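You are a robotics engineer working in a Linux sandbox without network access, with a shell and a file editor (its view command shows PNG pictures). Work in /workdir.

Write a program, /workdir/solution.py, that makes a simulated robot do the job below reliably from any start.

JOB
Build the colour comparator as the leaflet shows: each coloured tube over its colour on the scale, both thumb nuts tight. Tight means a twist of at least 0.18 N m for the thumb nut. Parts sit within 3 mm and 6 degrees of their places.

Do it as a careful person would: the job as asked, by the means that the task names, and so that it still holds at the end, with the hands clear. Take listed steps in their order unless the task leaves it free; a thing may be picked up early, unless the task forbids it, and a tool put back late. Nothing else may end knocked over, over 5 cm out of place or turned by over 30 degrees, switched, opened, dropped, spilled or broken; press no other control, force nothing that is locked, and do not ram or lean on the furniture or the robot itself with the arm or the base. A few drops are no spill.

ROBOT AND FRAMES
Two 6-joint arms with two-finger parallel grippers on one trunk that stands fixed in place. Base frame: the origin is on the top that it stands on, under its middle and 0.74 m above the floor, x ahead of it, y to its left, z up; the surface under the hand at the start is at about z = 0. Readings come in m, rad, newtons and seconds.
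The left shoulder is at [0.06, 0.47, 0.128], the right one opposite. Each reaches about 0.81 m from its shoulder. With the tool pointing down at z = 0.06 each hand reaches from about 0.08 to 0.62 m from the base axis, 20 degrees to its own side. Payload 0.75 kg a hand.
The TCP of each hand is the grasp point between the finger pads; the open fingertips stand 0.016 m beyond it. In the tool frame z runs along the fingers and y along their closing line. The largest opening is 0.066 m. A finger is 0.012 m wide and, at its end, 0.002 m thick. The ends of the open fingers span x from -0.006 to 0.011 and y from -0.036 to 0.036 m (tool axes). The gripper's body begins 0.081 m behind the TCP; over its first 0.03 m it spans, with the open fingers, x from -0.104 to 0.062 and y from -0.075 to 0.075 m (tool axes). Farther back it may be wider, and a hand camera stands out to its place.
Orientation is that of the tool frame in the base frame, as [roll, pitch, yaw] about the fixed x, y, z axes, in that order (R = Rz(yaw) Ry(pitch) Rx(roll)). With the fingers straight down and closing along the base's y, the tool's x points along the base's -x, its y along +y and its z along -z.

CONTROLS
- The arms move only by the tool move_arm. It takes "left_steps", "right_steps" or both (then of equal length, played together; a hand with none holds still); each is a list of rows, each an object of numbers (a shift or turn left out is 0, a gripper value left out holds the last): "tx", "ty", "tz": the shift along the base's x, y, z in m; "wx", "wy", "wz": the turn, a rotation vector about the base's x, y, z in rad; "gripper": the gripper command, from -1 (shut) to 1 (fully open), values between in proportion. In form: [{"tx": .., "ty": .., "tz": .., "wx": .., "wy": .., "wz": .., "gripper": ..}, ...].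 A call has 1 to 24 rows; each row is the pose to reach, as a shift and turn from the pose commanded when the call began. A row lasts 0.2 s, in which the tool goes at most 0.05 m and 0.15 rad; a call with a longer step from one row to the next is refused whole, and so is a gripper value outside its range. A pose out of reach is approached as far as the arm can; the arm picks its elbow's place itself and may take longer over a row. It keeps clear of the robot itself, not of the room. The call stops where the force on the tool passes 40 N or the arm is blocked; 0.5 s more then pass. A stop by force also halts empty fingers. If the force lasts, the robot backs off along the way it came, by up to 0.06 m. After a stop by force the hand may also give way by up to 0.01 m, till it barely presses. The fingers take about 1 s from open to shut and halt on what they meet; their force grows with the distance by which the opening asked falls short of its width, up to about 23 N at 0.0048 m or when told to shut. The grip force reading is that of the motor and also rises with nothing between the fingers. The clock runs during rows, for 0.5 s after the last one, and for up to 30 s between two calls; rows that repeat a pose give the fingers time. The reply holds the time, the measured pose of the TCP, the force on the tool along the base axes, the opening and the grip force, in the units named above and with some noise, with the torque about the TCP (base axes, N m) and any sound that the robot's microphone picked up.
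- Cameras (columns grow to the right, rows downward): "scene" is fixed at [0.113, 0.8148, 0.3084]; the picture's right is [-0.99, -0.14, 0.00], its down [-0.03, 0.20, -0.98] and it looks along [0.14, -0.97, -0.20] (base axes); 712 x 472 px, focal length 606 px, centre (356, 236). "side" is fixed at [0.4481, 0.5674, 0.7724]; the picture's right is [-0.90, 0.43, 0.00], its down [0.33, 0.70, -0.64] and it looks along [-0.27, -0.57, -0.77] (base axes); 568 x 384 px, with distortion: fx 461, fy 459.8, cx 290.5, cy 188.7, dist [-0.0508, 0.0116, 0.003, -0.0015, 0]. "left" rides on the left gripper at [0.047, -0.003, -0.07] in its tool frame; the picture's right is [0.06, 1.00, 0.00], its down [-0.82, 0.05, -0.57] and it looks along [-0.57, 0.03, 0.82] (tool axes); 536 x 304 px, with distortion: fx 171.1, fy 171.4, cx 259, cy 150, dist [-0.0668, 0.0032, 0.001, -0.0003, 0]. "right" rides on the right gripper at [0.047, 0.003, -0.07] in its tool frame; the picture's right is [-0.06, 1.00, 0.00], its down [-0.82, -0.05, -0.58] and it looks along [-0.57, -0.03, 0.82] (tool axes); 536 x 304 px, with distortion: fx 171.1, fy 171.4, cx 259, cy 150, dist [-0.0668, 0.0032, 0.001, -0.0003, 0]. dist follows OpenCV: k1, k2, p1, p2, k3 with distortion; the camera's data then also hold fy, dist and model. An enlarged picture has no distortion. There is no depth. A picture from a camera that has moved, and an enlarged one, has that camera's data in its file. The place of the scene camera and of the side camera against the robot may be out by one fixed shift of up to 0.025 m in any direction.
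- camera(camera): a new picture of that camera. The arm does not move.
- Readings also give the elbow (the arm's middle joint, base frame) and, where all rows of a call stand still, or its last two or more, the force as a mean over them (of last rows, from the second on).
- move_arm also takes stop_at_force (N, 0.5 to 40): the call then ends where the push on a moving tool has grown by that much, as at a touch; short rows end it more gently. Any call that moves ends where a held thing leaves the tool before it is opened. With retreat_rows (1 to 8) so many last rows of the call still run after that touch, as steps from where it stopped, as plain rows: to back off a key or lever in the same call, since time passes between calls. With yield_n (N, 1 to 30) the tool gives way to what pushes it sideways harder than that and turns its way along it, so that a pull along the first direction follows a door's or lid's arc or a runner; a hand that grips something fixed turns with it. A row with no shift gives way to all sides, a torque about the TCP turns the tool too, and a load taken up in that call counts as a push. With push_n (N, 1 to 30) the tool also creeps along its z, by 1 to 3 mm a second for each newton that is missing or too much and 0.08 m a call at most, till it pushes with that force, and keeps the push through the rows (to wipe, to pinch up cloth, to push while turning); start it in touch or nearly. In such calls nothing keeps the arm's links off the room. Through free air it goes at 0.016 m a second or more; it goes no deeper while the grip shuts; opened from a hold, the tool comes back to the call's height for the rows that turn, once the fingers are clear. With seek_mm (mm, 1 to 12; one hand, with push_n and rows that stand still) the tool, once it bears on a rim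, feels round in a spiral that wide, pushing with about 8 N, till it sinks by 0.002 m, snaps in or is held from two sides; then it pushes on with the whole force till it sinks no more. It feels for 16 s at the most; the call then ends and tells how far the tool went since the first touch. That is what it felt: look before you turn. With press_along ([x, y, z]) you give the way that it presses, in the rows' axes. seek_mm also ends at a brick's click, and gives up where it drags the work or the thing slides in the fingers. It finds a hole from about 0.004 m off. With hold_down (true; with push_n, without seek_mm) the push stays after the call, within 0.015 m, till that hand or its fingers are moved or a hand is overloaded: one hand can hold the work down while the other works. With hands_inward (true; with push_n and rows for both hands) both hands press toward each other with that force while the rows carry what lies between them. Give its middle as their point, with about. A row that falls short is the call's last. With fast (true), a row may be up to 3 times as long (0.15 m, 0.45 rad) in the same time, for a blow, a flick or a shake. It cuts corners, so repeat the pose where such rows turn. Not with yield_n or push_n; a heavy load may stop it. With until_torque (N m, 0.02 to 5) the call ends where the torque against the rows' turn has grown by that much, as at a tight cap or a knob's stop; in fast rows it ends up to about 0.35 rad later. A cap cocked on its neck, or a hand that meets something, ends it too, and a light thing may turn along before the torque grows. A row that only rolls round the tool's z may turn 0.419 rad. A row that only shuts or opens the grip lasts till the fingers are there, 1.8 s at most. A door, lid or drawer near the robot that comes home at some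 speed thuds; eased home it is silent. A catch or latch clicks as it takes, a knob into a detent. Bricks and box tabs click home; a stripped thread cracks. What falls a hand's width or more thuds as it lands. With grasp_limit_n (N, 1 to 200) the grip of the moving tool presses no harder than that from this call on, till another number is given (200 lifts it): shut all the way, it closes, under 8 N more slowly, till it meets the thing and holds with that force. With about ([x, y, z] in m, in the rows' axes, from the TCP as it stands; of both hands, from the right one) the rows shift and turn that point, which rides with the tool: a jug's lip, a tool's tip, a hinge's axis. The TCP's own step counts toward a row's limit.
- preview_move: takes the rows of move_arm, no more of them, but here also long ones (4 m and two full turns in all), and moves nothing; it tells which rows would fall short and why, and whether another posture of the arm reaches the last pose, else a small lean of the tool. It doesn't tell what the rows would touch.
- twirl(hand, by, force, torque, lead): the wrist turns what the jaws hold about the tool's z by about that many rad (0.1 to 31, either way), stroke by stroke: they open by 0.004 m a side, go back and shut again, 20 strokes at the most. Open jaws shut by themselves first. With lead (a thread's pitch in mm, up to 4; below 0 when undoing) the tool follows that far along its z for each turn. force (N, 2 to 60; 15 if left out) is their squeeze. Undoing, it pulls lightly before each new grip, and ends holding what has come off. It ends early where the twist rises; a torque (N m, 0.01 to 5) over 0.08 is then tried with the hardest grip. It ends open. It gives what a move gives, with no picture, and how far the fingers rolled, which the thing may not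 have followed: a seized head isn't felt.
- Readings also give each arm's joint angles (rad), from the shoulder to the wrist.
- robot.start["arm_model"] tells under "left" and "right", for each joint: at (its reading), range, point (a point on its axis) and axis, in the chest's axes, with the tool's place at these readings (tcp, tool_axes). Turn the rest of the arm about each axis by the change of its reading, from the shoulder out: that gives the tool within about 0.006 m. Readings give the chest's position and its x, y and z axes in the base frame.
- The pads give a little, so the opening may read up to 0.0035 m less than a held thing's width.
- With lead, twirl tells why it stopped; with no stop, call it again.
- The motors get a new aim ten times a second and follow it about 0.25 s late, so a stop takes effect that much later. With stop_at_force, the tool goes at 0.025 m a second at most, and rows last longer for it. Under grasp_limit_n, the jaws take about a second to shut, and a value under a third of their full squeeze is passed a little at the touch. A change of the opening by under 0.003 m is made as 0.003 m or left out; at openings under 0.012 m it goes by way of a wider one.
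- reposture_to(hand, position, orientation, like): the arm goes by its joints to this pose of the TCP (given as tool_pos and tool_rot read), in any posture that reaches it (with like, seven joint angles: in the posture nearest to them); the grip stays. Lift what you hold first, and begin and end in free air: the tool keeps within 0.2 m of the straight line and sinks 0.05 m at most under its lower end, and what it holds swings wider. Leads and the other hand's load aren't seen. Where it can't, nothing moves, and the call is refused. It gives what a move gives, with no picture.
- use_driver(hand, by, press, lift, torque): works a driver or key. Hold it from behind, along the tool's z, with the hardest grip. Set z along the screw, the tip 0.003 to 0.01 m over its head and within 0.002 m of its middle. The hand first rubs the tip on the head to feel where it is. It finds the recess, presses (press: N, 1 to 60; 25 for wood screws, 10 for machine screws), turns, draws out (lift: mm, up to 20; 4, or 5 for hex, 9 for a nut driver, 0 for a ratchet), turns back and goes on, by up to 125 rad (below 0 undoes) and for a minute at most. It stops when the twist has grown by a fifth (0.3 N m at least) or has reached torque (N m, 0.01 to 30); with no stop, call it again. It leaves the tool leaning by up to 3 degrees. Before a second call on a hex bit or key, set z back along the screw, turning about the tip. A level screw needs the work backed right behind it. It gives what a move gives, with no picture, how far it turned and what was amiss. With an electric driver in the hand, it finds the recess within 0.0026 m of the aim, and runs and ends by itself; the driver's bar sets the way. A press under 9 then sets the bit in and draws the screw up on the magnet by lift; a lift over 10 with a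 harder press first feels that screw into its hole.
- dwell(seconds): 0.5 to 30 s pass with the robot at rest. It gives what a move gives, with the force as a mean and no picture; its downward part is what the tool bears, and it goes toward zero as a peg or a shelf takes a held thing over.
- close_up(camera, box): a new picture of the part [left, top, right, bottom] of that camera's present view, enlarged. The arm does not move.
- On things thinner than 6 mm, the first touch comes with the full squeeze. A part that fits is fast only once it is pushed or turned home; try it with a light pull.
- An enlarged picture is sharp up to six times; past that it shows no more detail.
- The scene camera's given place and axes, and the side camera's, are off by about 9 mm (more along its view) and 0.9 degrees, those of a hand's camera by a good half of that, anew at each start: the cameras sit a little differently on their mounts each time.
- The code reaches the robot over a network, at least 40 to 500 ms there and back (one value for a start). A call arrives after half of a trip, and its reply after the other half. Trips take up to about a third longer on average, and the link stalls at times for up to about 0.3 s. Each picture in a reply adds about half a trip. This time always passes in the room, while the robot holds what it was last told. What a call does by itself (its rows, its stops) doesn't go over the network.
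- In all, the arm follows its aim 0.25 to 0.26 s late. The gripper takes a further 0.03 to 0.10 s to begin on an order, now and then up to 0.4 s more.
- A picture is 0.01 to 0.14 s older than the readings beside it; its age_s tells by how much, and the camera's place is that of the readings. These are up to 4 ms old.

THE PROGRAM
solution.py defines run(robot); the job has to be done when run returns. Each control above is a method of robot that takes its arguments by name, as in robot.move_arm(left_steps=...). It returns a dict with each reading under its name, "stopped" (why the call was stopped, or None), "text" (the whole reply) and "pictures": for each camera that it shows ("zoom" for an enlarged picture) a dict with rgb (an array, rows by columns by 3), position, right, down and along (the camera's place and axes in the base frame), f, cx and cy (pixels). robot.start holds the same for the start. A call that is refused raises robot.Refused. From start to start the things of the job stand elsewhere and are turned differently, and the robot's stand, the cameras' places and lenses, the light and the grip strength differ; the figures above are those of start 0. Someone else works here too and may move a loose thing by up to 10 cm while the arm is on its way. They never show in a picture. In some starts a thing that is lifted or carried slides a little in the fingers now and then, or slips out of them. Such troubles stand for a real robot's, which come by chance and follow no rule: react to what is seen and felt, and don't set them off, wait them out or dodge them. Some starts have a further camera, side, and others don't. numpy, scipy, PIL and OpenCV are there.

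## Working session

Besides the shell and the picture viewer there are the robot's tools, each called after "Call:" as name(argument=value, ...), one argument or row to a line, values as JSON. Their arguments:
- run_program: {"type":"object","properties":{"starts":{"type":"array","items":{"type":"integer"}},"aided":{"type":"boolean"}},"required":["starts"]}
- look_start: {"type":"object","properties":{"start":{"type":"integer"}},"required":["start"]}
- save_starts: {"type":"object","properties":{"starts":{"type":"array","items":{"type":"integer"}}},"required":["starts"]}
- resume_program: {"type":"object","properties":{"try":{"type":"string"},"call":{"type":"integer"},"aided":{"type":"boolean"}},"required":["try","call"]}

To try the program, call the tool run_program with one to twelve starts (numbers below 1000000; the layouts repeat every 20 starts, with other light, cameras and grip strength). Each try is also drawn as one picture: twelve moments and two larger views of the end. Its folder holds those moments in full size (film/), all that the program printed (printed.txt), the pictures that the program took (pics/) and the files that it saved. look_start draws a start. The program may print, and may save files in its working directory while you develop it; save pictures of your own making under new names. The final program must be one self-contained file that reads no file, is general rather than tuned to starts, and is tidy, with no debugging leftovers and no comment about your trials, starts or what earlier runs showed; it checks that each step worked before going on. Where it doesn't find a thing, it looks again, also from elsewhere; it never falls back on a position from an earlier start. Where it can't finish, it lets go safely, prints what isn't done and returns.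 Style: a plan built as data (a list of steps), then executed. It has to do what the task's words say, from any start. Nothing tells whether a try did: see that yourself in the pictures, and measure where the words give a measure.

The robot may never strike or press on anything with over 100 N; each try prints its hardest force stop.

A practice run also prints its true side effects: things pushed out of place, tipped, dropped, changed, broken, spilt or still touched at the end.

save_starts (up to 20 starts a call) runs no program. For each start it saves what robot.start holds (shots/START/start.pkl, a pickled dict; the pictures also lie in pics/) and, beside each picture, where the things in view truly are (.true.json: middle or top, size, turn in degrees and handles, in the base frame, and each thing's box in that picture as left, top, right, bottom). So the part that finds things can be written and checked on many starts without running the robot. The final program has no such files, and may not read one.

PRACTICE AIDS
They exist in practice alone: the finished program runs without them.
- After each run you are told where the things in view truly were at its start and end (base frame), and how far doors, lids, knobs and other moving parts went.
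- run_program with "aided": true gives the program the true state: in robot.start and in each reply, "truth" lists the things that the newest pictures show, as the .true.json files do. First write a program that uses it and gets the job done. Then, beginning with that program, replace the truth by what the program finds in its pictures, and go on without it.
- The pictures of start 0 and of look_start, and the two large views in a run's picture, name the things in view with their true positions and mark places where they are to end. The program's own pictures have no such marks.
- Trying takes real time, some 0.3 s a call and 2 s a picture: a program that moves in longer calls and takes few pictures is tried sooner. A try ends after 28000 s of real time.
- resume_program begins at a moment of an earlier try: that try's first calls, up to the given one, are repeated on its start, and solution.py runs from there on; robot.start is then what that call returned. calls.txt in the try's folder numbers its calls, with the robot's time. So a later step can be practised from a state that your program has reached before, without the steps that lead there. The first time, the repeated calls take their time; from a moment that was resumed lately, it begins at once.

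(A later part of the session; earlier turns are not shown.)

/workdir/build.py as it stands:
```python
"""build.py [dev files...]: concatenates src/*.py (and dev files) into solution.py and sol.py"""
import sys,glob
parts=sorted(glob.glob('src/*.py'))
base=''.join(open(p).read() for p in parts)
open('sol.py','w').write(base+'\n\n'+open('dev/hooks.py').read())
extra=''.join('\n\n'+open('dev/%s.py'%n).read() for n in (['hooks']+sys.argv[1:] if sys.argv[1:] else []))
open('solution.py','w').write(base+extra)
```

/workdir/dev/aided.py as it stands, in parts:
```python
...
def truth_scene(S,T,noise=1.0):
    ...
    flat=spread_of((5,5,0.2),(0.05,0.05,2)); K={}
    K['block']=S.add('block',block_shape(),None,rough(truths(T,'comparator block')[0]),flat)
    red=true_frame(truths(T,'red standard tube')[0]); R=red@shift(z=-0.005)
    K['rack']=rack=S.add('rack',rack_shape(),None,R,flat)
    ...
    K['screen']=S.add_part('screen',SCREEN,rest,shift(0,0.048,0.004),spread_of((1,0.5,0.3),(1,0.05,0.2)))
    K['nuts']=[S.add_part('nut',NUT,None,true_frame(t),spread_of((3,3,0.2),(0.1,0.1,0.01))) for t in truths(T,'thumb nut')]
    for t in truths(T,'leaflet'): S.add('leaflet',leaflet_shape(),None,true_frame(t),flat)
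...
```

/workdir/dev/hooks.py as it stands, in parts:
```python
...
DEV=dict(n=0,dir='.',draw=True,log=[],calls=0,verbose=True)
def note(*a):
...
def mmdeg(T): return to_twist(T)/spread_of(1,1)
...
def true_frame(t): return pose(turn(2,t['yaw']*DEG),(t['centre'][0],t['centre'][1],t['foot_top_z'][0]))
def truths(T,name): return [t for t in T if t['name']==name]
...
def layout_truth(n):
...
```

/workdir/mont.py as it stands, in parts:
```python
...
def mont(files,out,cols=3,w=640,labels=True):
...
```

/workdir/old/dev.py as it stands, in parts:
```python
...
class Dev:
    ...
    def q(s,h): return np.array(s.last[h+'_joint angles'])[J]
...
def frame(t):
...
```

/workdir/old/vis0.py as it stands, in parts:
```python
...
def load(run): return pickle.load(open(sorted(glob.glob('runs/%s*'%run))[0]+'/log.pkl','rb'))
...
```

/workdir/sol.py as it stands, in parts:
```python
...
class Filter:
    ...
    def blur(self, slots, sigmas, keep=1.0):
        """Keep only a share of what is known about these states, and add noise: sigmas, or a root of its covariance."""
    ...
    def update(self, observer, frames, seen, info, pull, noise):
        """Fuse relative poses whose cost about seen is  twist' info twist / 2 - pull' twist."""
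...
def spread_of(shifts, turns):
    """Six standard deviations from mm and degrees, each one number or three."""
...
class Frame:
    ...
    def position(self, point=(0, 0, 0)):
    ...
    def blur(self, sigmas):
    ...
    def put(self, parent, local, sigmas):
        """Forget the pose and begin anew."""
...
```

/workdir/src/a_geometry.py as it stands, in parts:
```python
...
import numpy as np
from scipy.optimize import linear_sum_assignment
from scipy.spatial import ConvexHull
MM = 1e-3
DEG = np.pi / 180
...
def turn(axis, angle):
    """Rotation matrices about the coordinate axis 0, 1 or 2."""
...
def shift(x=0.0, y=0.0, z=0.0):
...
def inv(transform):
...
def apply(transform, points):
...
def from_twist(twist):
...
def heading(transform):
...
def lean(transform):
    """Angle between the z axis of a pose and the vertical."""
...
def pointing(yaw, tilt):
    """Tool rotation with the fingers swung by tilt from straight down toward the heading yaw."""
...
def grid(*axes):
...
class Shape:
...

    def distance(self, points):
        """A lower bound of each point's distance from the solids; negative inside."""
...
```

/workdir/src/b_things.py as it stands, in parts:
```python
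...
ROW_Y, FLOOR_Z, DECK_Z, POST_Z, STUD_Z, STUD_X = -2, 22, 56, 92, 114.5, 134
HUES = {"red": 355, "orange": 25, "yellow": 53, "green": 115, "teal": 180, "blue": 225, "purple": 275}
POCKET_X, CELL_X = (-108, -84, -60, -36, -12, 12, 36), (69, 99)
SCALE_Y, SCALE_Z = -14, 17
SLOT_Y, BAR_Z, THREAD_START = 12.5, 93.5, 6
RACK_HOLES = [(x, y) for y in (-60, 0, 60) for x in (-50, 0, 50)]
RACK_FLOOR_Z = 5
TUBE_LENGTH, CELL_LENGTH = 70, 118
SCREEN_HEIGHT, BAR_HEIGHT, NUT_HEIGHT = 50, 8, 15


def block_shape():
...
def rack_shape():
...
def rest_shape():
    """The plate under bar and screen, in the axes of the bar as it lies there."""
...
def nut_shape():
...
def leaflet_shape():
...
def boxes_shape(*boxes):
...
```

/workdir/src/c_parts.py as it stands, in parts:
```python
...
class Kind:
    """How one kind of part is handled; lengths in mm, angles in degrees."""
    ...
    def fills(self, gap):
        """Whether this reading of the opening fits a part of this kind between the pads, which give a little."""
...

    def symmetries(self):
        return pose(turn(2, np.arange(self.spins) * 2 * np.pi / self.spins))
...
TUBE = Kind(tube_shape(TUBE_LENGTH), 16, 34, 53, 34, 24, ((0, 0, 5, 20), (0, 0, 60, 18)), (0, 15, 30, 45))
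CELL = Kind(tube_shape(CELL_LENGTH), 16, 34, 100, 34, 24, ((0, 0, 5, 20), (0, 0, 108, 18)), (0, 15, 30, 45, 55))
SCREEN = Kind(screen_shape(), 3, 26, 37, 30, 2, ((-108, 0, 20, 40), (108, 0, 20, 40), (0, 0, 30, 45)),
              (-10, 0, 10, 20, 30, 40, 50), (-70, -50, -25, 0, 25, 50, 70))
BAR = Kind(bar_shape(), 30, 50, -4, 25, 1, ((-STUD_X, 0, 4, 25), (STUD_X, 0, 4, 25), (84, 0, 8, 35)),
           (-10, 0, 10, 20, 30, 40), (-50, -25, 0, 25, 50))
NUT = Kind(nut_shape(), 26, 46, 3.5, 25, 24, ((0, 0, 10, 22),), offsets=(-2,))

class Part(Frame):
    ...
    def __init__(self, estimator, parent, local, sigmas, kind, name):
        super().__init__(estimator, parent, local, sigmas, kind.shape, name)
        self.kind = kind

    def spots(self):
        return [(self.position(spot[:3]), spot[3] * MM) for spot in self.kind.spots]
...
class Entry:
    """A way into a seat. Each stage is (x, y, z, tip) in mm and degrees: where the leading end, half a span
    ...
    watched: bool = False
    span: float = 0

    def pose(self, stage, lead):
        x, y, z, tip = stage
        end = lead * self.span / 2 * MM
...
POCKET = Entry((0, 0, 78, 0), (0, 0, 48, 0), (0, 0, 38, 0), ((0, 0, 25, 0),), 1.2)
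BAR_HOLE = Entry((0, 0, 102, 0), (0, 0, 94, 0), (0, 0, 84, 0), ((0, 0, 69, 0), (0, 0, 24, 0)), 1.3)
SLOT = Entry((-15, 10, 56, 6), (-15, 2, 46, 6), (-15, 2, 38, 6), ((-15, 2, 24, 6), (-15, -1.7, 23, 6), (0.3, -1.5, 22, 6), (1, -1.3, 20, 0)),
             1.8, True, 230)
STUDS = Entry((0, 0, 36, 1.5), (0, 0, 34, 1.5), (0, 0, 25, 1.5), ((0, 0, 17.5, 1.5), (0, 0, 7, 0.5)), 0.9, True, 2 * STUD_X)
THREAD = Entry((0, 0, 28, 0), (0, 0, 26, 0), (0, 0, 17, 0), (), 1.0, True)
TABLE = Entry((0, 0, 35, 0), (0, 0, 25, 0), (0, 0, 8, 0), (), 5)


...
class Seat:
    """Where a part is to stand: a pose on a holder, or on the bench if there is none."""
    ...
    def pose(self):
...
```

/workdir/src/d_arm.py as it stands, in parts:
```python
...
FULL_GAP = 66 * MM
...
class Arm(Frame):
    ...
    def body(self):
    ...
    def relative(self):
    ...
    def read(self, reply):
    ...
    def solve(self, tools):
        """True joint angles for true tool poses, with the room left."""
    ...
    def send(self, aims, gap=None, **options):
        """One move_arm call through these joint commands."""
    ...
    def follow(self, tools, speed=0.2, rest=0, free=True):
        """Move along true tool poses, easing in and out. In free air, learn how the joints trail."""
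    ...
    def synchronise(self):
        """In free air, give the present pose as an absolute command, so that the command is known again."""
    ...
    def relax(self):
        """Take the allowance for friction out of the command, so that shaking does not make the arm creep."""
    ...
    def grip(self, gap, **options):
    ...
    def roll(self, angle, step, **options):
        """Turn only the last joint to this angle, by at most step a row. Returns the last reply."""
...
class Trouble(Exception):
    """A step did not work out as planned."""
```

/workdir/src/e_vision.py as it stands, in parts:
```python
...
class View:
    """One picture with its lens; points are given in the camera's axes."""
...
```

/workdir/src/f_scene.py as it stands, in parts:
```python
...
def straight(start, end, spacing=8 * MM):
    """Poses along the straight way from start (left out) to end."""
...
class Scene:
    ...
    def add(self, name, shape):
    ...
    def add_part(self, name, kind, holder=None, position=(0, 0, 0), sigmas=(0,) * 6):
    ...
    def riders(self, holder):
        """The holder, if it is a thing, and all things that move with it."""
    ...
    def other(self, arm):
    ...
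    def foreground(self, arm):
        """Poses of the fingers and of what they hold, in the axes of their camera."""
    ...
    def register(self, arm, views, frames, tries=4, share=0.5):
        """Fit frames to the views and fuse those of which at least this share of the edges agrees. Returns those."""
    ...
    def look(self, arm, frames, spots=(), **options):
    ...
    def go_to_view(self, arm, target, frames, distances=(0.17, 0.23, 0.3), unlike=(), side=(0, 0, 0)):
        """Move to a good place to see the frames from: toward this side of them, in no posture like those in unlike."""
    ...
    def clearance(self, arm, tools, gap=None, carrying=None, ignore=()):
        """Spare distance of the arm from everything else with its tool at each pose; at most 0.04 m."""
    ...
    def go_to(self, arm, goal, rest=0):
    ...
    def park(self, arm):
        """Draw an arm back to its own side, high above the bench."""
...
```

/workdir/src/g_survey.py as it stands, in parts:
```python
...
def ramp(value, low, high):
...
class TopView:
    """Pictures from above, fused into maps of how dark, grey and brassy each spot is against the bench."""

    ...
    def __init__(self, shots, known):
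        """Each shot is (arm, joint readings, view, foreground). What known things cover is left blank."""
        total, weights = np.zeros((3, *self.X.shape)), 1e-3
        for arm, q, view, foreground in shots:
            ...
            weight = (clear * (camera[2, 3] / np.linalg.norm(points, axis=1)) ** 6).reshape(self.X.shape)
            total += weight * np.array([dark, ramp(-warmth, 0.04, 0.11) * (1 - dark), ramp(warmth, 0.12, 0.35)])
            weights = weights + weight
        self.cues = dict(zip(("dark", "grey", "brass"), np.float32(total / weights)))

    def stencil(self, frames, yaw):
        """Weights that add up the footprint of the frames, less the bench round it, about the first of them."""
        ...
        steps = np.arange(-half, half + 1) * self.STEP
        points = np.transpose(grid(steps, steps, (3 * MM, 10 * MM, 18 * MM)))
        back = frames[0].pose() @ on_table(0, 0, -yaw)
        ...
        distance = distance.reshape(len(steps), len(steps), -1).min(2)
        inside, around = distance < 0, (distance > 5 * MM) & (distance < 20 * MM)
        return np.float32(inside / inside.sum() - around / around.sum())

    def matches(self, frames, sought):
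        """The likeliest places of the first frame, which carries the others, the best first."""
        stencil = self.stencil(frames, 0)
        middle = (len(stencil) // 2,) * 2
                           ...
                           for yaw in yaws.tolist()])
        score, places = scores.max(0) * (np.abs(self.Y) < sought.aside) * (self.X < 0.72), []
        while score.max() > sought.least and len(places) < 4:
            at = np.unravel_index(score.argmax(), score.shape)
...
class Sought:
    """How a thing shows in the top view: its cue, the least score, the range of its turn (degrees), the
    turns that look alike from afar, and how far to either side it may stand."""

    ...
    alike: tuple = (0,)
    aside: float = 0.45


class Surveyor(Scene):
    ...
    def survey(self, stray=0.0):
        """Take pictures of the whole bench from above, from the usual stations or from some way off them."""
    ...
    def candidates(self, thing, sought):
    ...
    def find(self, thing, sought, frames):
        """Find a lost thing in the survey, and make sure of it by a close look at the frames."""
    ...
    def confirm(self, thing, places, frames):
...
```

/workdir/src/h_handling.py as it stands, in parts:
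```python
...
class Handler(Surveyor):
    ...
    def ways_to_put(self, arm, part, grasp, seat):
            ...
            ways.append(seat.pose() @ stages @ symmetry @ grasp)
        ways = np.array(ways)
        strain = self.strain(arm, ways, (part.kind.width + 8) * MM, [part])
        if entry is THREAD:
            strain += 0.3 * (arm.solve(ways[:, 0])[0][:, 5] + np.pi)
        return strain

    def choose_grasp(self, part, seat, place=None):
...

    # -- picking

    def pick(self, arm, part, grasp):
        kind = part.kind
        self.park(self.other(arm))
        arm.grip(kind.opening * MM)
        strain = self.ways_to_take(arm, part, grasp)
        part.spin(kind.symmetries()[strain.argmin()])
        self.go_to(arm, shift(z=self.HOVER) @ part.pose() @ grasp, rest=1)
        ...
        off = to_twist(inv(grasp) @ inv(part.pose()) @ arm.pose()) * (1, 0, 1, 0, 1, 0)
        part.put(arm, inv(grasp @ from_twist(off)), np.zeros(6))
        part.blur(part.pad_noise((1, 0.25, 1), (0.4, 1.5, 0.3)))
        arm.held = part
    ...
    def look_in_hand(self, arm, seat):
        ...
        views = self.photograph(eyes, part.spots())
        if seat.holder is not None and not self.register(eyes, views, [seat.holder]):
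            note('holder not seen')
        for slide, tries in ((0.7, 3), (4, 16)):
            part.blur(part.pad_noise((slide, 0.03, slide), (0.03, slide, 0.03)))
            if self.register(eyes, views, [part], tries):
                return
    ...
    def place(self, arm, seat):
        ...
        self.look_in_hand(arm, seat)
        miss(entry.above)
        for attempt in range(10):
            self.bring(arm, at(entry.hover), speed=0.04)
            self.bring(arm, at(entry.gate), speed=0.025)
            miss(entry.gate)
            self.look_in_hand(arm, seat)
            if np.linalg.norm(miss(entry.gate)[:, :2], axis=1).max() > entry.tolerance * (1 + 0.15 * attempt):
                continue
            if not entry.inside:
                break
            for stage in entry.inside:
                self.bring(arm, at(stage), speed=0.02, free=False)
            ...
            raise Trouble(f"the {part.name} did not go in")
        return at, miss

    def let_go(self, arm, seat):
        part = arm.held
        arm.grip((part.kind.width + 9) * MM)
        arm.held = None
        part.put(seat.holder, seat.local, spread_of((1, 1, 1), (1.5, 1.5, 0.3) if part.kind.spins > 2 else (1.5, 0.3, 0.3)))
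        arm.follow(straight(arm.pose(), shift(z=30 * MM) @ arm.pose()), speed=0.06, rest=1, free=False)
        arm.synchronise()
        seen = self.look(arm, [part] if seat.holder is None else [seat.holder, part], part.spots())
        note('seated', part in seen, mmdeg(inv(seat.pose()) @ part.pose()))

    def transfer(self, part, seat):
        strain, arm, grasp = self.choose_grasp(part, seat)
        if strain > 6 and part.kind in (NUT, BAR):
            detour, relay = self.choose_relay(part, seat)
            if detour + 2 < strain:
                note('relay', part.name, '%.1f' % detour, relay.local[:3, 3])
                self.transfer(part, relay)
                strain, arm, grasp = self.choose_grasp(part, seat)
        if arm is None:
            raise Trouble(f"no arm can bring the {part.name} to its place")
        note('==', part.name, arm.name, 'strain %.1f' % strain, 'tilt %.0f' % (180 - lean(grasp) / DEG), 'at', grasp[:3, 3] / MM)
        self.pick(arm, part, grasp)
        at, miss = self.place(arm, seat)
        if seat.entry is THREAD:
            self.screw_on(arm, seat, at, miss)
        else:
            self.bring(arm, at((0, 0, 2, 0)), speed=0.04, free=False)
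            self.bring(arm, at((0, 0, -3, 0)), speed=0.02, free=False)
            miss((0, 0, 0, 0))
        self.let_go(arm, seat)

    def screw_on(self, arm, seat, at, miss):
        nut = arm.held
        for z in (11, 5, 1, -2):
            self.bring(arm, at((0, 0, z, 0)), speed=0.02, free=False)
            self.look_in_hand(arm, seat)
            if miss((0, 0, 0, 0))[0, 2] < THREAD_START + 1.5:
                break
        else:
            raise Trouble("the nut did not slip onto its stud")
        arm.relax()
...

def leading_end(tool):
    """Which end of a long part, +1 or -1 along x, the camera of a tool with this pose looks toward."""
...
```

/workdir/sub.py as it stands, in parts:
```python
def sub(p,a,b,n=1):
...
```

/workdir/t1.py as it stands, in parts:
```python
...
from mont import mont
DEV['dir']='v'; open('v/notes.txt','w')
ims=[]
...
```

```bash
cd /workdir && python3 - <<'E'
from sub import sub
f='src/c_parts.py'
sub(f,'NUT = Kind(nut_shape(), 26, 46, 3.5, 25, 24, ((0, 0, 10, 22),), offsets=(-2,))','NUT = Kind(nut_shape(), 26, 46, 3.5, 25, 24, ((0, 0, 10, 22),), (0, 15, 30, 45))')
sub(f,'''        self.kind = kind

    def spots''','''        self.kind, self.origin = kind, None

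    def spots''')
f='src/h_handling.py'
s=open(f).read()
a=s.index('    def let_go(self'); b=s.index('def leading_end')
s=s[:a]+'''    def let_go(self, arm, seat):
        part = arm.held
        arm.relax()
        arm.grip((part.kind.width + 9) * MM)
        arm.held = None
        part.put(seat.holder, seat.local, part.kind.seated)
        arm.follow(straight(arm.pose(), shift(z=25 * MM) @ arm.pose()), speed=0.06, rest=1, free=False)
        arm.synchronise()

    def check_seated(self, arm, part, seat):
        """Make sure by a look, if need be from elsewhere, that the part stands in its seat."""
        frames, postures = [part] if seat.holder is None else [seat.holder, part], []
        self.jostle(part)
        while part not in self.look(arm, frames, part.spots(), tries=8):
            if len(postures) == 2:
                raise Trouble(f"the {part.name} is not seen in its place")
            postures.append(arm.q)
            part.blur(part.kind.seated * 2)
            self.go_to_view(arm, apply(part.pose(), part.shape.centre), frames, unlike=postures)
        off = inv(seat.pose()) @ part.pose()
        note('seated', mmdeg(off))
        if np.abs(off[:3, 3]).max() > seat.entry.play * MM or lean(off) > 5 * DEG:
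            raise Trouble(f"the {part.name} does not sit in its place")

    def transfer(self, part, seat):
        """Bring a part from where it stands, or from the hand that holds it, into its seat."""
        if part.parent in self.arms:
            arm = part.parent
        else:
            strain, arm, grasp = self.choose_grasp(part, seat)
            if strain > 6 and part.kind in (NUT, BAR):
                detour, relay = self.choose_relay(part, seat)
                if detour + 2 < strain:
                    note('relay', part.name, '%.1f' % detour, relay.local[:3, 3])
                    self.transfer(part, relay)
                    strain, arm, grasp = self.choose_grasp(part, seat)
            if arm is None:
                raise Trouble(f"no arm can bring the {part.name} to its place")
            note('==', part.name.replace(' ', '_'), arm.name, 'strain %.1f' % strain, 'tilt %.0f' % (180 - lean(grasp) / DEG), 'at', grasp[:3, 3] / MM)
            self.pick(arm, part, grasp)
        self.place(arm, seat)
        self.let_go(arm, seat)
        self.check_seated(arm, part, seat)

    # -- turning nuts

    def free_roll(self, arm, nut):
        """Tool poses round the nut's head for the longest roll that this arm can make there."""
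        tool = pose(pointing(0, 0), nut.position((0, 0, NUT_GRIP_Z)))
        tools = tool @ pose(turn(2, np.linspace(-2.8, 2.8, 29) - arm.solve(tool)[0][5]))
        spare = self.clearance(arm, tools, 40 * MM, ignore=self.riders(nut.parent) + self.other(arm).body())
        free = (spare > 10 * MM) & (arm.solve(shift(z=15 * MM) @ tools)[1] > 0.03)
        return max((tools[run[free[run]]] for run in np.split(np.arange(len(tools)), np.flatnonzero(~free))), key=len)

    def centre_on(self, arm, nut):
        """Bring the open fingers round the nut's head, with the wrist's axis on the stud."""
        for attempt in range(4):
            nut.blur(spread_of((0.05, 0.05, 0.7), 0))
            self.jostle(nut)
            if nut not in self.look(arm, [nut.parent, nut], nut.spots(), tries=8):
                raise Trouble("the nut is not seen on its stud")
            goal = nut.position((0, 0, NUT_GRIP_Z))
            note('centre', (arm.position() - goal) / MM)
            if np.linalg.norm((arm.position() - goal) * (1, 1, 0.5)) < (1.3 + 0.3 * attempt) * MM:
                return
            arm.follow(straight(arm.pose(), pose(pointing(heading(arm.pose()) + np.pi, 0), goal)), 0.04, rest=1, free=False)
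            arm.relax()

    def run_down(self, arm, nut, seat, first, last):
        """Turn the nut with a light grip, stroke by stroke, till it meets the bar. Returns the idle torque."""
        idle, turned = [], 0
        while turned < 70:
            arm.roll(first, 0.4)
            self.centre_on(arm, nut)
            arm.grip(0, grasp_limit_n=10)
            if not NUT.fills(arm.gap):
                raise Trouble("the fingers missed the nut")
            reply = arm.roll(last, 0.3, until_torque=0.1)
            turned += max(arm.q[5] - first, 1)
            height = (inv(seat.pose()) @ nut.pose())[2, 3] / MM
            note('stroke', 'turned %.1f height %.1f' % (turned, height), reply[arm.name + "_moment"][2], reply['stopped'])
            arm.grip(38 * MM, grasp_limit_n=200)
            if not reply["stopped"]:
                idle.append(reply[arm.name + "_moment"][2])
                continue
            arm.synchronise()
            if height < 2.5:
                return np.median(idle or [0.06])
        raise Trouble("the nut does not run down")

    def pull_tight(self, arm, nut, first, idle):
        """Turn the nut on with the full grip, in small steps, till the twist is well above what is asked."""
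        for _ in range(3):
            arm.roll(first + self.random.uniform(0, 0.5), 0.4)
            self.centre_on(arm, nut)
            arm.grip(0)
            twists = [0, 0]
            while len(twists) < 27 and np.mean(twists[-2:]) < 1.4 * TIGHT:
                reply = arm.send(np.tile(arm.aim + (0, 0, 0, 0, 0, 0.03), (2, 1)))
                twists.append(reply[arm.name + "_moment"][2] - idle)
            note('twists', np.array(twists), 'friction', idle)
            arm.relax()
            arm.grip(38 * MM)
            if np.convolve(twists, (0.5, 0.5)).max() > 1.25 * TIGHT:
                return
        raise Trouble("the nut did not come tight")

    def tighten(self, nut, seat):
        rolls = {arm: self.free_roll(arm, nut) for arm in self.arms}
        arm = max(self.arms, key=lambda arm: len(rolls[arm]) - 30 * np.linalg.norm(arm.kin.shoulder - nut.position()))
        if len(rolls[arm]) < 5:
            raise Trouble("no arm has room to turn the nut")
        first, last = arm.solve(rolls[arm][[0, -1]])[0][:, 5]
        note('tighten', arm.name, 'roll %.1f %.1f' % (first, last))
        self.park(self.other(arm))
        arm.grip(38 * MM, grasp_limit_n=200)
        self.go_to(arm, shift(z=15 * MM) @ rolls[arm][0], rest=1)
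        self.pull_tight(arm, nut, first, self.run_down(arm, nut, seat, first, last))
        arm.follow(straight(arm.pose(), shift(z=18 * MM) @ arm.pose()), speed=0.06, rest=1, free=False)
        arm.synchronise()
        self.check_seated(arm, nut, seat)


'''+s[b:]
open(f,'w').write(s)
sub(f,'''        strain = self.strain(arm, ways, (part.kind.width + 8) * MM, [part])
        if entry is THREAD:
            strain += 0.3 * (arm.solve(ways[:, 0])[0][:, 5] + np.pi)
        return strain
''','''        return self.strain(arm, ways, (part.kind.width + 8) * MM, [part])
''')
sub(f,'''        ways = np.array(ways)
        return self.strain(arm, ways,''','''        return self.strain(arm, np.array(ways),''')
sub(f,'''    # -- picking

''','''    # -- picking

    def jostle(self, part):
        """Allow for a touch on the part having shifted what it stands in."""
        if part.parent is not None:
            part.parent.blur(spread_of((0.5, 0.5, 0), (0, 0, 0.15)))

''')
sub(f,'''        part.put(arm, inv(grasp @ from_twist(off)), np.zeros(6))
''','''        self.jostle(part)
        part.origin = part.parent, part.relative()
        part.put(arm, inv(grasp @ from_twist(off)), np.zeros(6))
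''')
sub(f,'''        arm.grip(kind.opening * MM)
''','''        arm.grip(kind.opening * MM, grasp_limit_n=200)
''')
sub(f,'''        if seat.holder is not None and not self.register(eyes, views, [seat.holder]):
            note('holder not seen')
''','''        if seat.holder is not None and not self.register(eyes, views, [seat.holder]):
            seat.holder.blur(spread_of((3, 3, 0), (0, 0, 1)))
            if not self.register(eyes, views, [seat.holder], 16):
                raise Trouble(f"the {seat.holder.name} is not where it was")
''')
sub(f,'''        miss(entry.above)
''','''        miss(entry.above)  # dev
''')
sub(f,'''            miss(entry.gate)
            self.look_in_hand''','''            miss(entry.gate)  # dev
            self.look_in_hand''')
sub(f,'''            if not entry.inside:
                break
''','')
sub(f,'''        return at, miss
''','''        self.bring(arm, at((0, 0, 2, 0)), speed=0.04, free=False)
        self.bring(arm, at((0, 0, -3, 0)), speed=0.02, free=False)
        miss((0, 0, 0, 0))  # dev
''')
f='src/c_parts.py'
sub(f,'''THREAD = Entry((0, 0, 28, 0), (0, 0, 26, 0), (0, 0, 17, 0), (), 1.0, True)
TABLE = Entry((0, 0, 35, 0), (0, 0, 25, 0), (0, 0, 8, 0), (), 5)
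''','''THREAD = Entry((0, 0, 22, 0), (0, 0, 20, 0), (0, 0, 11, 0), ((0, 0, 5, 0), (0, 0, 1, 0)), 1.0, True)
TABLE = Entry((0, 0, 35, 0), (0, 0, 25, 0), (0, 0, 8, 0), (), 5, play=10)
''')
sub(f,'''    span: float = 0

''','''    span: float = 0
    play: float = 2.7

''')
sub(f,'''    def symmetries(self):''','''    @property
    def seated(self):
        """How well a seat tells the pose of the part."""
        return spread_of(1, (1.5, 1.5, 0.3) if self.spins > 2 else (1.5, 0.3, 0.3))

    def symmetries(self):''')
sub('src/b_things.py','SCREEN_HEIGHT, BAR_HEIGHT, NUT_HEIGHT = 50, 8, 15\n','SCREEN_HEIGHT, BAR_HEIGHT, NUT_HEIGHT, NUT_GRIP_Z = 50, 8, 15, 22\nTIGHT = 0.18\n')
E
cat > src/i_job.py <<'E'


# ---------------------------------------------------------------- the job

class Job(Handler):
    """The kit of the colour comparator, and the actions that the plan is made of."""

    def __init__(self, robot):
        super().__init__(robot)
        self.leaflet = self.add("leaflet", leaflet_shape())
        self.block = self.add("comparator block", block_shape())
        self.rack = self.add("tube rack", rack_shape())
        self.rest = self.add("parts rest", rest_shape())
        self.add_part("top bar", BAR, self.rest, (0, 0, 14), spread_of((1, 1, 0.3), (0.2, 0.05, 0.3)))
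        self.add_part("screen", SCREEN, self.rest, (0, 48, 4), spread_of((1, 0.5, 0.3), (1, 0.05, 0.2)))
        self.tubes = [self.add_part("tube", TUBE, self.rack, (x, y, RACK_FLOOR_Z), spread_of(0.3, (0.4, 0.4, 0.01)))
                      for x, y in RACK_HOLES]
        self.nuts = [self.add_part("thumb nut", NUT) for _ in range(2)]
        self.sought = {self.leaflet: Sought("grey", 0.3, (-126, -53), aside=0.3),
                       self.block: Sought("dark", 0.3, (0, 180), (0, 180)),
                       self.rack: Sought("grey", 0.3, (0, 90), (0, 90)),
                       self.rest: Sought("grey", 0.25, (0, 360), (0, 180)),
                       **dict.fromkeys(self.nuts, Sought("brass", 0.08, aside=0.58))}
        self.lost = list(self.sought)
        self.seats, self.seated = {}, {}

    # -- finding

    def find_kit(self):
        for arm in self.arms:
            self.register(arm, [self.lenses[arm]], arm.fingers, tries=12)
            arm.synchronise()
        self.survey()
        self.find_leaflet()
        self.find_on_bench(self.block)
        for arm in self.arms:
            self.calibrate(arm, self.block)
        self.find_leaflet()
        for thing in list(self.lost):
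            self.find_on_bench(thing)

    def find_on_bench(self, thing):
        self.find(thing, self.sought[thing], self.riders(thing) if thing is self.rest else [thing])

    def find_leaflet(self):
        """The leaflet is only in the way, as are the wall and whatever else stands in line with its back."""
        self.lost = list(dict.fromkeys(self.lost + [self.leaflet]))
        for attempt in range(3):
            for place in self.candidates(self.leaflet, self.sought[self.leaflet]):
                self.leaflet.put(None, place, self.ROUGH)
                self.lost.remove(self.leaflet)
                x = place[0, 3] / MM
                self.background.shape = boxes_shape(((x + 25, 2000), (-900, 900), (0, 150)),
                                                    ((x + 100, 2000), (-900, 900), (0, 900)))
                return
            self.survey(stray=1)
        raise Trouble("the leaflet was not found")

    def sort_tubes(self):
        """Name the tubes in the rack by their colours; the two clear ones are the long cells."""
        caps = [[(x + dx, y + dy, RACK_FLOOR_Z + TUBE_LENGTH - 3) for dx in (-4, 0, 4) for dy in (-4, 0, 4)]
                for x, y in RACK_HOLES]
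        names = {index: colour for colour, index in self.read_colours(self.rack, caps, (0, 0, 1)).items()}
        for index, tube in enumerate(self.tubes):
            tube.name, tube.kind = (f"{names[index]} tube", TUBE) if index in names else ("long cell", CELL)
            tube.shape = tube.kind.shape
        self.keep_out = [self.background]

    def read_scale(self):
        """Learn from the scale which pocket takes which colour, and lay out all seats on the block."""
        def seat(x, y, z, entry):
            return Seat(self.block, shift(x * MM, y * MM, z * MM), entry)

        patches = [[(x + dx, SCALE_Y, SCALE_Z + dz) for dx in (-4, 4) for dz in np.arange(-3, 3.1, 0.5)] for x in POCKET_X]
        pockets = self.read_colours(self.block, patches, (0, -0.77, 0.64))
        note('scale', pockets, [tube.name for tube in self.tubes])
        self.seats = {colour: seat(POCKET_X[index], ROW_Y, FLOOR_Z, POCKET) for colour, index in pockets.items()}
        self.seats.update({"slot": seat(0, SLOT_Y, FLOOR_Z, SLOT), "posts": seat(0, ROW_Y, BAR_Z, STUDS)})
        for side, x in (("left", -STUD_X), ("right", STUD_X)):
            self.seats[f"{side} stud"] = seat(x, ROW_Y, BAR_Z + BAR_HEIGHT + THREAD_START, THREAD)
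        for label, x in zip(("test", "blank"), CELL_X):
            self.seats[label] = seat(x, ROW_Y, FLOOR_Z, BAR_HOLE)

    # -- building

    def install(self, name, place):
        """Put a part of this name, the handiest if there are two, into its place on the block."""
        seat = self.seats[place]
        parts = [thing for thing in self.things if thing.name == name and thing not in self.seated.values()]
        part = parts[0] if len(parts) == 1 else min(parts, key=lambda part: self.choose_grasp(part, seat)[0])
        self.persist(lambda: self.transfer(part, seat), part)
        self.seated[place] = part

    def screw_tight(self, place):
        nut, seat = self.seated[place], self.seats[place]
        home = Seat(self.block, seat.local @ shift(z=-THREAD_START * MM), THREAD)
        self.persist(lambda: self.tighten(nut, home), nut)

    def persist(self, action, part):
        """Try an action on a part; after a trouble, take stock and try again."""
        for tries_left in reversed(range(6)):
            try:
                return action()
            except Trouble as trouble:
                note('TROUBLE', trouble)
                print("trouble:", trouble)  # dev
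                if not tries_left:
                    raise
                self.recover(part)

    def recover(self, part):
        for arm in self.arms:
            self.withdraw(arm)
        if part.parent in self.arms:
            return self.check_place(self.block)
        self.check_place(part if part.parent is None else part.parent)

    def withdraw(self, arm):
        """Free an arm from whatever it was at, and raise it."""
        arm.synchronise()
        if arm.held and not arm.held.kind.fills(arm.gap):
            arm.held.put(*arm.held.origin, arm.held.kind.seated)
            arm.held = None
        if not arm.held:
            arm.grip(min(max(arm.gap + 10 * MM, 34 * MM), FULL_GAP), grasp_limit_n=200)
        if self.clearance(arm, arm.pose()[None], ignore=self.keep_out)[0] < 20 * MM:
            rise = 70 * MM if arm.held and arm.held.kind is CELL else 35 * MM
            arm.follow(straight(arm.pose(), shift(z=rise) @ arm.pose()), speed=0.05, rest=1, free=False)

    def check_place(self, thing):
        """See whether a thing still stands where it stood; if not, find it anew."""
        self.keep_out = [self.background, self.low_air]
        if not self.confirm(thing, [thing.pose()], self.riders(thing) if thing is self.rest else [thing]):
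            self.lost.append(thing)
            self.survey()
            self.find_on_bench(thing)
        self.keep_out = [self.background]

    def stand_back(self):
        for arm in self.arms:
            self.park(arm)


@dataclass(frozen=True)
class Step:
    goal: str
    action: object
    arguments: tuple = ()


PLAN = [
    Step("find the kit on the bench", Job.find_kit),
    Step("tell the tubes apart", Job.sort_tubes),
    Step("read the colour scale", Job.read_scale),
    Step("stand the screen in its slot", Job.install, ("screen", "slot")),
    *(Step(f"put the {colour} tube over its colour", Job.install, (f"{colour} tube", colour)) for colour in HUES),
    Step("lay the top bar on the posts", Job.install, ("top bar", "posts")),
    Step("set a thumb nut on the left stud", Job.install, ("thumb nut", "left stud")),
    Step("screw the left thumb nut tight", Job.screw_tight, ("left stud",)),
    Step("set a thumb nut on the right stud", Job.install, ("thumb nut", "right stud")),
    Step("screw the right thumb nut tight", Job.screw_tight, ("right stud",)),
    Step("put a long cell in at TEST", Job.install, ("long cell", "test")),
    Step("put a long cell in at BLANK", Job.install, ("long cell", "blank")),
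    Step("take the hands clear", Job.stand_back),
]


def run(robot):
    job = Job(robot)
    for number, step in enumerate(PLAN):
        try:
            note('STEP', step.goal)
            step.action(job, *step.arguments)
        except (Trouble, robot.Refused) as trouble:
            print(f"Stopped: {trouble}. Not done: " + "; ".join(left.goal for left in PLAN[number:]) + ".")
            return
    print("The colour comparator is built.")
E
cat > t6.py <<'E'
from dev.sv import *
DEV['dir']='v'
for n in range(20,30):
    open('v/notes.txt','w')
    sv=survey(n); L=pickle.load(open('runs/018_start%d/log.pkl'%n,'rb'))
    class R: start=L[0][2]
    DEV['draw']=False; S=Job(R)
    for arm in S.arms: S.register(arm,[S.lenses[arm]],arm.fingers,tries=12)
    S.shots=[(getattr(S,o['arm']),o['q'],View(o['pic']),S.foreground(getattr(S,o['arm']))) for o in sv]
    T={(t['name'],tuple(t['centre'])):t for o in sv for t in o['truth']}; T.update({(t['name'],tuple(t['centre'])):t for t in layout_truth(n-20)}); T=list(T.values())
    t0=time.time(); out=''
    for thing,name in zip(list(S.lost),('leaflet','comparator block','red standard tube','top bar','thumb nut','thumb nut')):
        open('v/notes.txt','w')
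        c=S.candidates(thing,S.sought[thing]); sc=[l.split(thing.name)[1].split()[0] for l in open('v/notes.txt')]
        if not c: out+=' | %s NONE'%name[:4]; continue
        thing.put(None,c[0],S.ROUGH); S.lost.remove(thing)
        e=[mmdeg(inv(true_frame(t))@c[0])[[0,1,5]] for t in truths(T,name)]; e=min(e,key=lambda e:np.hypot(*e[:2])) if e else np.zeros(3)*np.nan
        out+=' | %s %s %s'%(name[:4],','.join(sc),np.round(e[:2 if 'nut' in name else 3]))
    print(n,'%.0fs'%(time.time()-t0),out)
E
python3 build.py && OMP_NUM_THREADS=1 python3 t6.py
```

```text
20 6s  | leaf 0.38 [ 1. 65.  3.] | comp 0.66,0.43,0.40 [ -4.  -8. 180.] | red  0.67,0.40 [-18.   1.  90.] | top  0.72,0.46,0.39,0.39 [11.  0. -2.] | thum 0.95,0.74,0.21,0.20 [-11.  -2.] | thum 0.74,0.21,0.20,0.19 [-1.  9.]
21 5s  | leaf 0.31 [nan nan nan] | comp NONE | red  0.45,0.32,0.31 [527. 199. 166.] | top  0.36,0.30 [-325. -468. -177.] | thum 0.92,0.80,0.27,0.27 [  3. -12.] | thum 0.80,0.27,0.27,0.25 [ 1. -7.]
22 6s  | leaf NONE | comp 0.64,0.41,0.37 [-2. -3. -4.] | red  0.76,0.40,0.31 [ 10.  10. 180.] | top  0.72,0.42,0.37,0.35 [12.  2.  2.] | thum 0.97,0.91,0.21,0.20 [  9. -10.] | thum 0.91,0.21,0.20,0.17 [-6.  9.]
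23 6s  | leaf NONE | comp 0.67,0.42,0.41 [ -8.   2. 178.] | red  0.74,0.41 [   1.    6. -179.] | top  0.77,0.42,0.39,0.25 [ 5. -5.  1.] | thum 0.85,0.83,0.15,0.11 [ 14. -10.] | thum 0.83,0.16,0.15,0.11 [-2. -9.]
24 5s  | leaf 0.33 [nan nan nan] | comp 0.68,0.45,0.39 [  1. -10. 180.] | red  0.77,0.43,0.32 [ -0.  -4. 179.] | top  0.82,0.48,0.46,0.44 [12.  1.  0.] | thum 0.96,0.96,0.17,0.16 [ 6. -7.] | thum 0.96,0.17,0.16,0.13 [  1. -12.]
25 6s  | leaf NONE | comp 0.72,0.47,0.41 [   4.   -6. -179.] | red  0.63,0.40,0.31 [ -2. -11.  90.] | top  0.79,0.44,0.39,0.27 [-3.  3. -0.] | thum 0.98,0.81,0.55,0.24 [ 0. -8.] | thum 0.81,0.55,0.24,0.22 [-3.  5.]
26 6s  | leaf NONE | comp 0.47,0.32,0.30 [ -19.   22. -174.] | red  0.54,0.37,0.32 [   4.   19. -173.] | top  0.73,0.52,0.45,0.42 [-17.  17.  -1.] | thum 0.89,0.53,0.17,0.17 [ -1. -27.] | thum 0.53,0.17,0.17,0.15 [-3. 30.]
27 5s  | leaf NONE | comp 0.59,0.36,0.34 [  14.   -2. -178.] | red  0.57,0.38 [  4. -15.  92.] | top  0.60,0.32,0.32,0.31 [13.  7. -4.] | thum 0.73,0.38,0.34,0.33 [10. 20.] | thum 0.38,0.34,0.33,0.29 [ 130. -293.]
28 5s  | leaf 0.32 [-138. -461.  -36.] | comp 0.62,0.41,0.32 [  5. -13. 177.] | red  0.44,0.32 [ 512.  300. -175.] | top  0.32,0.29,0.28 [-294. -168.  -99.] | thum 0.89,0.85,0.21,0.19 [-10.  13.] | thum 0.85,0.21,0.19,0.18 [-13.  -7.]
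29 5s  | leaf 0.30 [ -92. -366.   11.] | comp 0.32,0.32 [183. -15. 171.] | red  0.43 [623.  54. 160.] | top  0.30,0.30 [-496.  -42.  -79.] | thum 0.89,0.58,0.49,0.33 [  3. -17.] | thum 0.58,0.49,0.33,0.29 [ 11. -19.]
```

```bash
cd /workdir && cat > t7.py <<'E'
from dev.sv import *
from mont import mont
DEV['dir']='v'; ims=[]
for n in range(20,30):
    sv=survey(n); L=pickle.load(open('runs/018_start%d/log.pkl'%n,'rb'))
    class R: start=L[0][2]
    DEV['draw']=False; S=Job(R)
    for arm in S.arms: S.register(arm,[S.lenses[arm]],arm.fingers,tries=12)
    S.shots=[(getattr(S,o['arm']),o['q'],View(o['pic']),S.foreground(getattr(S,o['arm']))) for o in sv]
    t=TopView(S.shots,S.fixtures); ims.append((np.dstack([t.cues[k] for k in('grey','dark','brass')])[::-1,::-1]*255).astype(np.uint8))
mont(ims,'v/a.png',4,400)
E
OMP_NUM_THREADS=1 python3 t7.py
```

```text
(no output)
```

View /workdir/v/a.png

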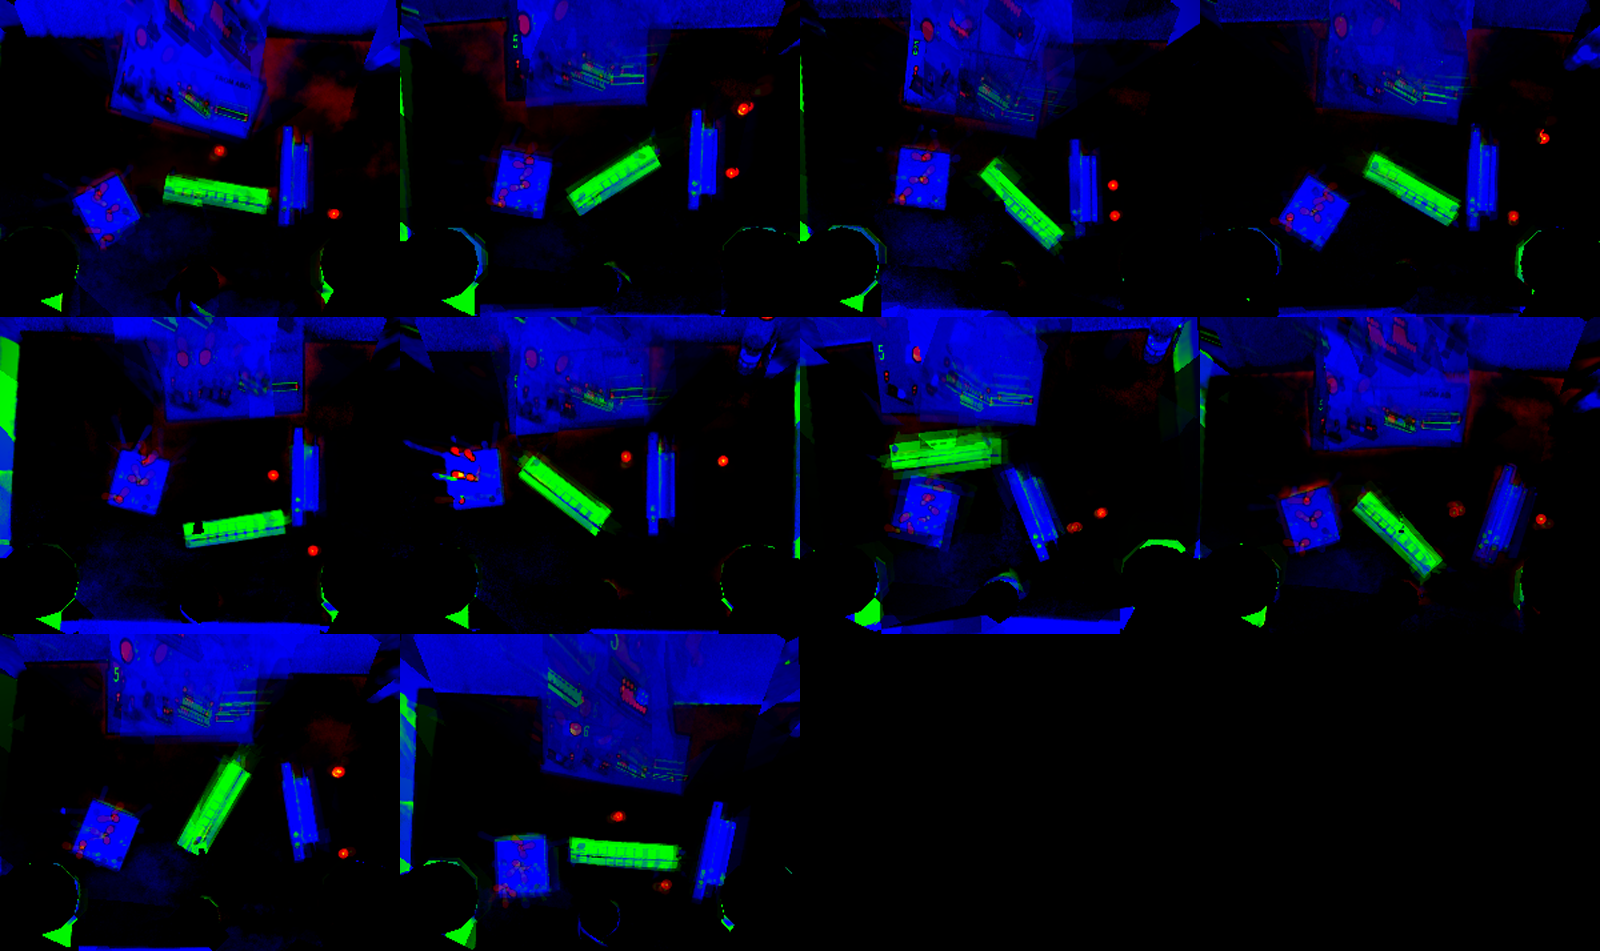

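```bash
cd /workdir && python3 - <<'E'
from sub import sub
f='src/g_survey.py'
sub(f,'np.zeros((3, *self.X.shape))','np.zeros((4, *self.X.shape))')
sub(f,'''            total += weight * np.array([dark, ramp(-warmth, 0.04, 0.11) * (1 - dark), ramp(warmth, 0.12, 0.35)])
''','''            total += weight * np.array([dark, ramp(-warmth, 0.04, 0.11) * (1 - dark),
                                        ramp(-warmth, -0.08, 0.08), ramp(warmth, 0.12, 0.35)])
''')
sub(f,'("dark", "grey", "brass")','("dark", "grey", "pale", "brass")')
sub(f,'how dark, grey and brassy each','how dark, grey, pale and brassy each')
sub(f,'inside, around = distance < 0, ','inside, around = (distance < 0) & (distance > -30 * MM), ')
sub(f,'''        score, places = scores.max(0) * (np.abs(self.Y) < sought.aside) * (self.X < 0.72), []
''','''        region = (self.X > sought.ahead[0]) & (self.X < sought.ahead[1]) & (np.abs(self.Y) < sought.aside)
        score, places = scores.max(0) * region, []
''')
sub(f,'''    aside: float = 0.45
''','''    ahead: tuple = (-0.05, 0.62)
    aside: float = 0.5
''')
sub(f,'and how far to either side it may stand','and how far ahead and to either side it may stand')
sub('src/i_job.py','Sought("grey", 0.3, (-126, -53), aside=0.3)','Sought("pale", 0.15, (-126, -53), ahead=(0.38, 0.75), aside=0.3)')
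sub(f,'points = np.transpose(grid(steps, steps, (3 * MM, 10 * MM, 18 * MM)))','points = np.transpose(grid(steps, steps, (3 * MM, 10 * MM, 18 * MM)))')
E
python3 - <<'E'
import re
s=open('/workdir/src/a_geometry.py').read()
print(s[s.index('    def distance'):])
E
```

```text
    def distance(self, points):
        """A lower bound of each point's distance from the solids; negative inside."""
        return np.min([(points @ planes[:, :3].T + planes[:, 3]).max(1) for planes in self.solids], 0)
```

```bash
cd /workdir && python3 - <<'E'
from sub import sub
f='src/g_survey.py'
s=open(f).read(); a=s.index('    def stencil('); b=s.index('    def matches(')
s=s[:a]+'''    def stencil(self, frames):
        """Weights that add up the rim of the frames' footprint, less the bench round it, about the first frame."""
        half = int(max(frame.shape.radius for frame in frames) / self.STEP) + 7
        steps = np.arange(-half, half + 1) * self.STEP
        points = apply(frames[0].pose(), np.transpose(grid(steps, steps, (3 * MM, 10 * MM, 18 * MM))))
        distance = np.min([frame.shape.distance(apply(inv(frame.pose()), points)) for frame in frames], 0)
        covered = distance.reshape(len(steps), len(steps), -1).min(2) < 0
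        depth, away = (distance_transform_edt(mask) * self.STEP for mask in (covered, ~covered))
        inside, around = covered & (depth < 30 * MM), (away > 5 * MM) & (away < 22 * MM)
        return np.float32(inside / inside.sum() - around / around.sum())

'''+s[b:]
open(f,'w').write(s)
sub(f,'self.stencil(frames, 0)','self.stencil(frames)')
sub('src/a_geometry.py','from scipy.optimize','from scipy.ndimage import distance_transform_edt\nfrom scipy.optimize')
E
python3 build.py && OMP_NUM_THREADS=1 python3 t6.py
```

```text
20 5s  | leaf 0.37,0.36,0.33,0.31 [  3. -18.   3.] | comp 0.63,0.40,0.37 [ -4.  -8. 180.] | red  0.62,0.32 [-18.   1.  90.] | top  0.71,0.37,0.37 [11.  0. -2.] | thum 0.93,0.72,0.21,0.20 [-11.  -2.] | thum 0.72,0.21,0.20,0.17 [-1.  9.]
21 5s  | leaf 0.47,0.35,0.32,0.32 [nan nan nan] | comp 0.64,0.37,0.34 [ 13.  -1. 179.] | red  0.66,0.35 [  11.   14. -179.] | top  0.81,0.42,0.42 [-2.  5.  0.] | thum 0.90,0.76,0.16,0.15 [ 7. -7.] | thum 0.76,0.16,0.15,0.11 [ 1. -7.]
22 5s  | leaf 0.44,0.39,0.35,0.33 [nan nan nan] | comp 0.60,0.38,0.35 [-5. -1. -4.] | red  0.74,0.37,0.31 [ 10.  10. 180.] | top  0.66,0.35,0.35,0.29 [12.  2.  2.] | thum 0.95,0.89,0.20,0.17 [  9. -10.] | thum 0.89,0.20,0.17,0.13 [-6.  9.]
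23 6s  | leaf 0.41,0.38,0.34,0.34 [nan nan nan] | comp 0.65,0.40,0.38 [ -8.   2. 178.] | red  0.72,0.35,0.31 [  -2.   10. -179.] | top  0.73,0.40,0.39 [ 1. -9. -2.] | thum 0.83,0.80,0.15,0.11 [ 14. -10.] | thum 0.80,0.16,0.15,0.11 [-2. -9.]
24 5s  | leaf 0.46,0.36,0.36,0.32 [nan nan nan] | comp 0.65,0.42,0.35 [ -3. -10. 180.] | red  0.76,0.34,0.32 [ -0.  -4. 179.] | top  0.79,0.42,0.40,0.38 [12.  1.  0.] | thum 0.94,0.93,0.16,0.13 [ 6. -7.] | thum 0.93,0.16,0.13,0.13 [ -3. -12.]
25 6s  | leaf 0.42,0.40,0.37,0.36 [ 23. 122.  -5.] | comp 0.70,0.45,0.38 [   4.   -6. -179.] | red  0.62,0.48,0.33 [ -2. -11.  90.] | top  0.77,0.41,0.38 [-3.  3. -0.] | thum 0.95,0.78,0.55,0.25 [ 0. -8.] | thum 0.78,0.55,0.25,0.19 [-3.  5.]
26 5s  | leaf 0.42,0.34,0.32,0.30 [-80. 114.   8.] | comp 0.43 [ -19.   26. -171.] | red  0.47,0.33,0.31 [ -7.   3. 172.] | top  0.72,0.37,0.37,0.35 [-17.  17.  -1.] | thum 0.86,0.51,0.16,0.10 [ -1. -27.] | thum 0.51,0.16,0.10,0.10 [-3. 30.]
27 5s  | leaf 0.38,0.33,0.32,0.31 [  6. -15.   1.] | comp 0.56,0.33,0.31 [  14.   -2. -178.] | red  0.50 [  3. -19.  92.] | top  0.54,0.29,0.26 [13.  7. -4.] | thum 0.70,0.31,0.30,0.21 [10. 20.] | thum 0.31,0.30,0.21,0.20 [-5. 18.]
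28 5s  | leaf 0.41,0.37,0.35,0.34 [ -2. 107.   0.] | comp 0.63,0.38,0.33 [  5. -13. 177.] | red  0.77,0.32 [   4.    2. -178.] | top  0.80,0.41,0.40,0.30 [13.  6. -0.] | thum 0.85,0.84,0.15,0.11 [-13.  -7.] | thum 0.84,0.15,0.11,0.10 [-10.  13.]
29 5s  | leaf 0.48,0.46,0.43,0.41 [-218.  218.    8.] | comp 0.70,0.47,0.42 [  6.  -5. 180.] | red  0.62,0.33 [ -4.   0. 172.] | top  0.75,0.40,0.36 [10. 15. -1.] | thum 0.78,0.55,0.38,0.20 [  3. -17.] | thum 0.55,0.38,0.20,0.13 [ 11. -19.]
```

```bash
cd /workdir && python3 - <<'E'
from sub import sub
f='src/g_survey.py'
sub(f,'''    def stencil(self, frames):''','''    def stencil(self, frames, back):''')
sub(f,'''        inside, around = covered & (depth < 30 * MM), (away > 5 * MM) & (away < 22 * MM)
''','''        inside, around = np.array([covered & (depth < 30 * MM), (away > 5 * MM) & (away < 22 * MM)]) & (steps < back)
''')
sub(f,'self.stencil(frames)','self.stencil(frames, sought.back)')
sub(f,'''    aside: float = 0.5
''','''    aside: float = 0.5
    back: float = np.inf
''')
sub(f,'''turns that look alike from afar, and how far ahead and to either side it may stand."""''','''turns that look alike from afar, how far ahead and to either side it may stand, and up to which y
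    of its own its outline can be seen."""''')
sub('src/i_job.py','ahead=(0.38, 0.75), aside=0.3)','ahead=(0.38, 0.72), aside=0.22, back=0)')
E
python3 build.py && OMP_NUM_THREADS=1 python3 t6.py | cut -c1-100
```

```text
20 5s  | leaf 0.56,0.30,0.24,0.24 [  3. -18.   3.] | comp 0.63,0.40,0.37 [ -4.  -8. 180.] | red  0.6
21 5s  | leaf 0.59,0.32,0.25,0.20 [nan nan nan] | comp 0.64,0.37,0.34 [ 13.  -1. 179.] | red  0.66,0
22 5s  | leaf 0.57,0.28,0.22,0.15 [nan nan nan] | comp 0.60,0.38,0.35 [-5. -1. -4.] | red  0.74,0.31
23 5s  | leaf 0.60,0.33,0.32,0.19 [nan nan nan] | comp 0.65,0.40,0.38 [ -8.   2. 178.] | red  0.72,0
24 5s  | leaf 0.71,0.35,0.18,0.17 [nan nan nan] | comp 0.65,0.42,0.35 [ -3. -10. 180.] | red  0.76,0
25 5s  | leaf 0.65,0.32,0.32,0.30 [  7. -13.   4.] | comp 0.70,0.45,0.38 [   4.   -6. -179.] | red  
26 5s  | leaf 0.47,0.28,0.27 [-49.   9.   2.] | comp 0.43 [ -19.   26. -171.] | red  0.47,0.31 [ -7.
27 5s  | leaf 0.58,0.37,0.34,0.18 [  6. -15.   1.] | comp 0.56,0.33,0.31 [  14.   -2. -178.] | red  
28 5s  | leaf 0.59,0.32,0.31,0.18 [ 2. -9. -3.] | comp 0.63,0.38,0.33 [  5. -13. 177.] | red  0.77,0
29 5s  | leaf 0.63,0.34,0.30,0.22 [15. -8. -1.] | comp 0.70,0.47,0.42 [  6.  -5. 180.] | red  0.62,0
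```

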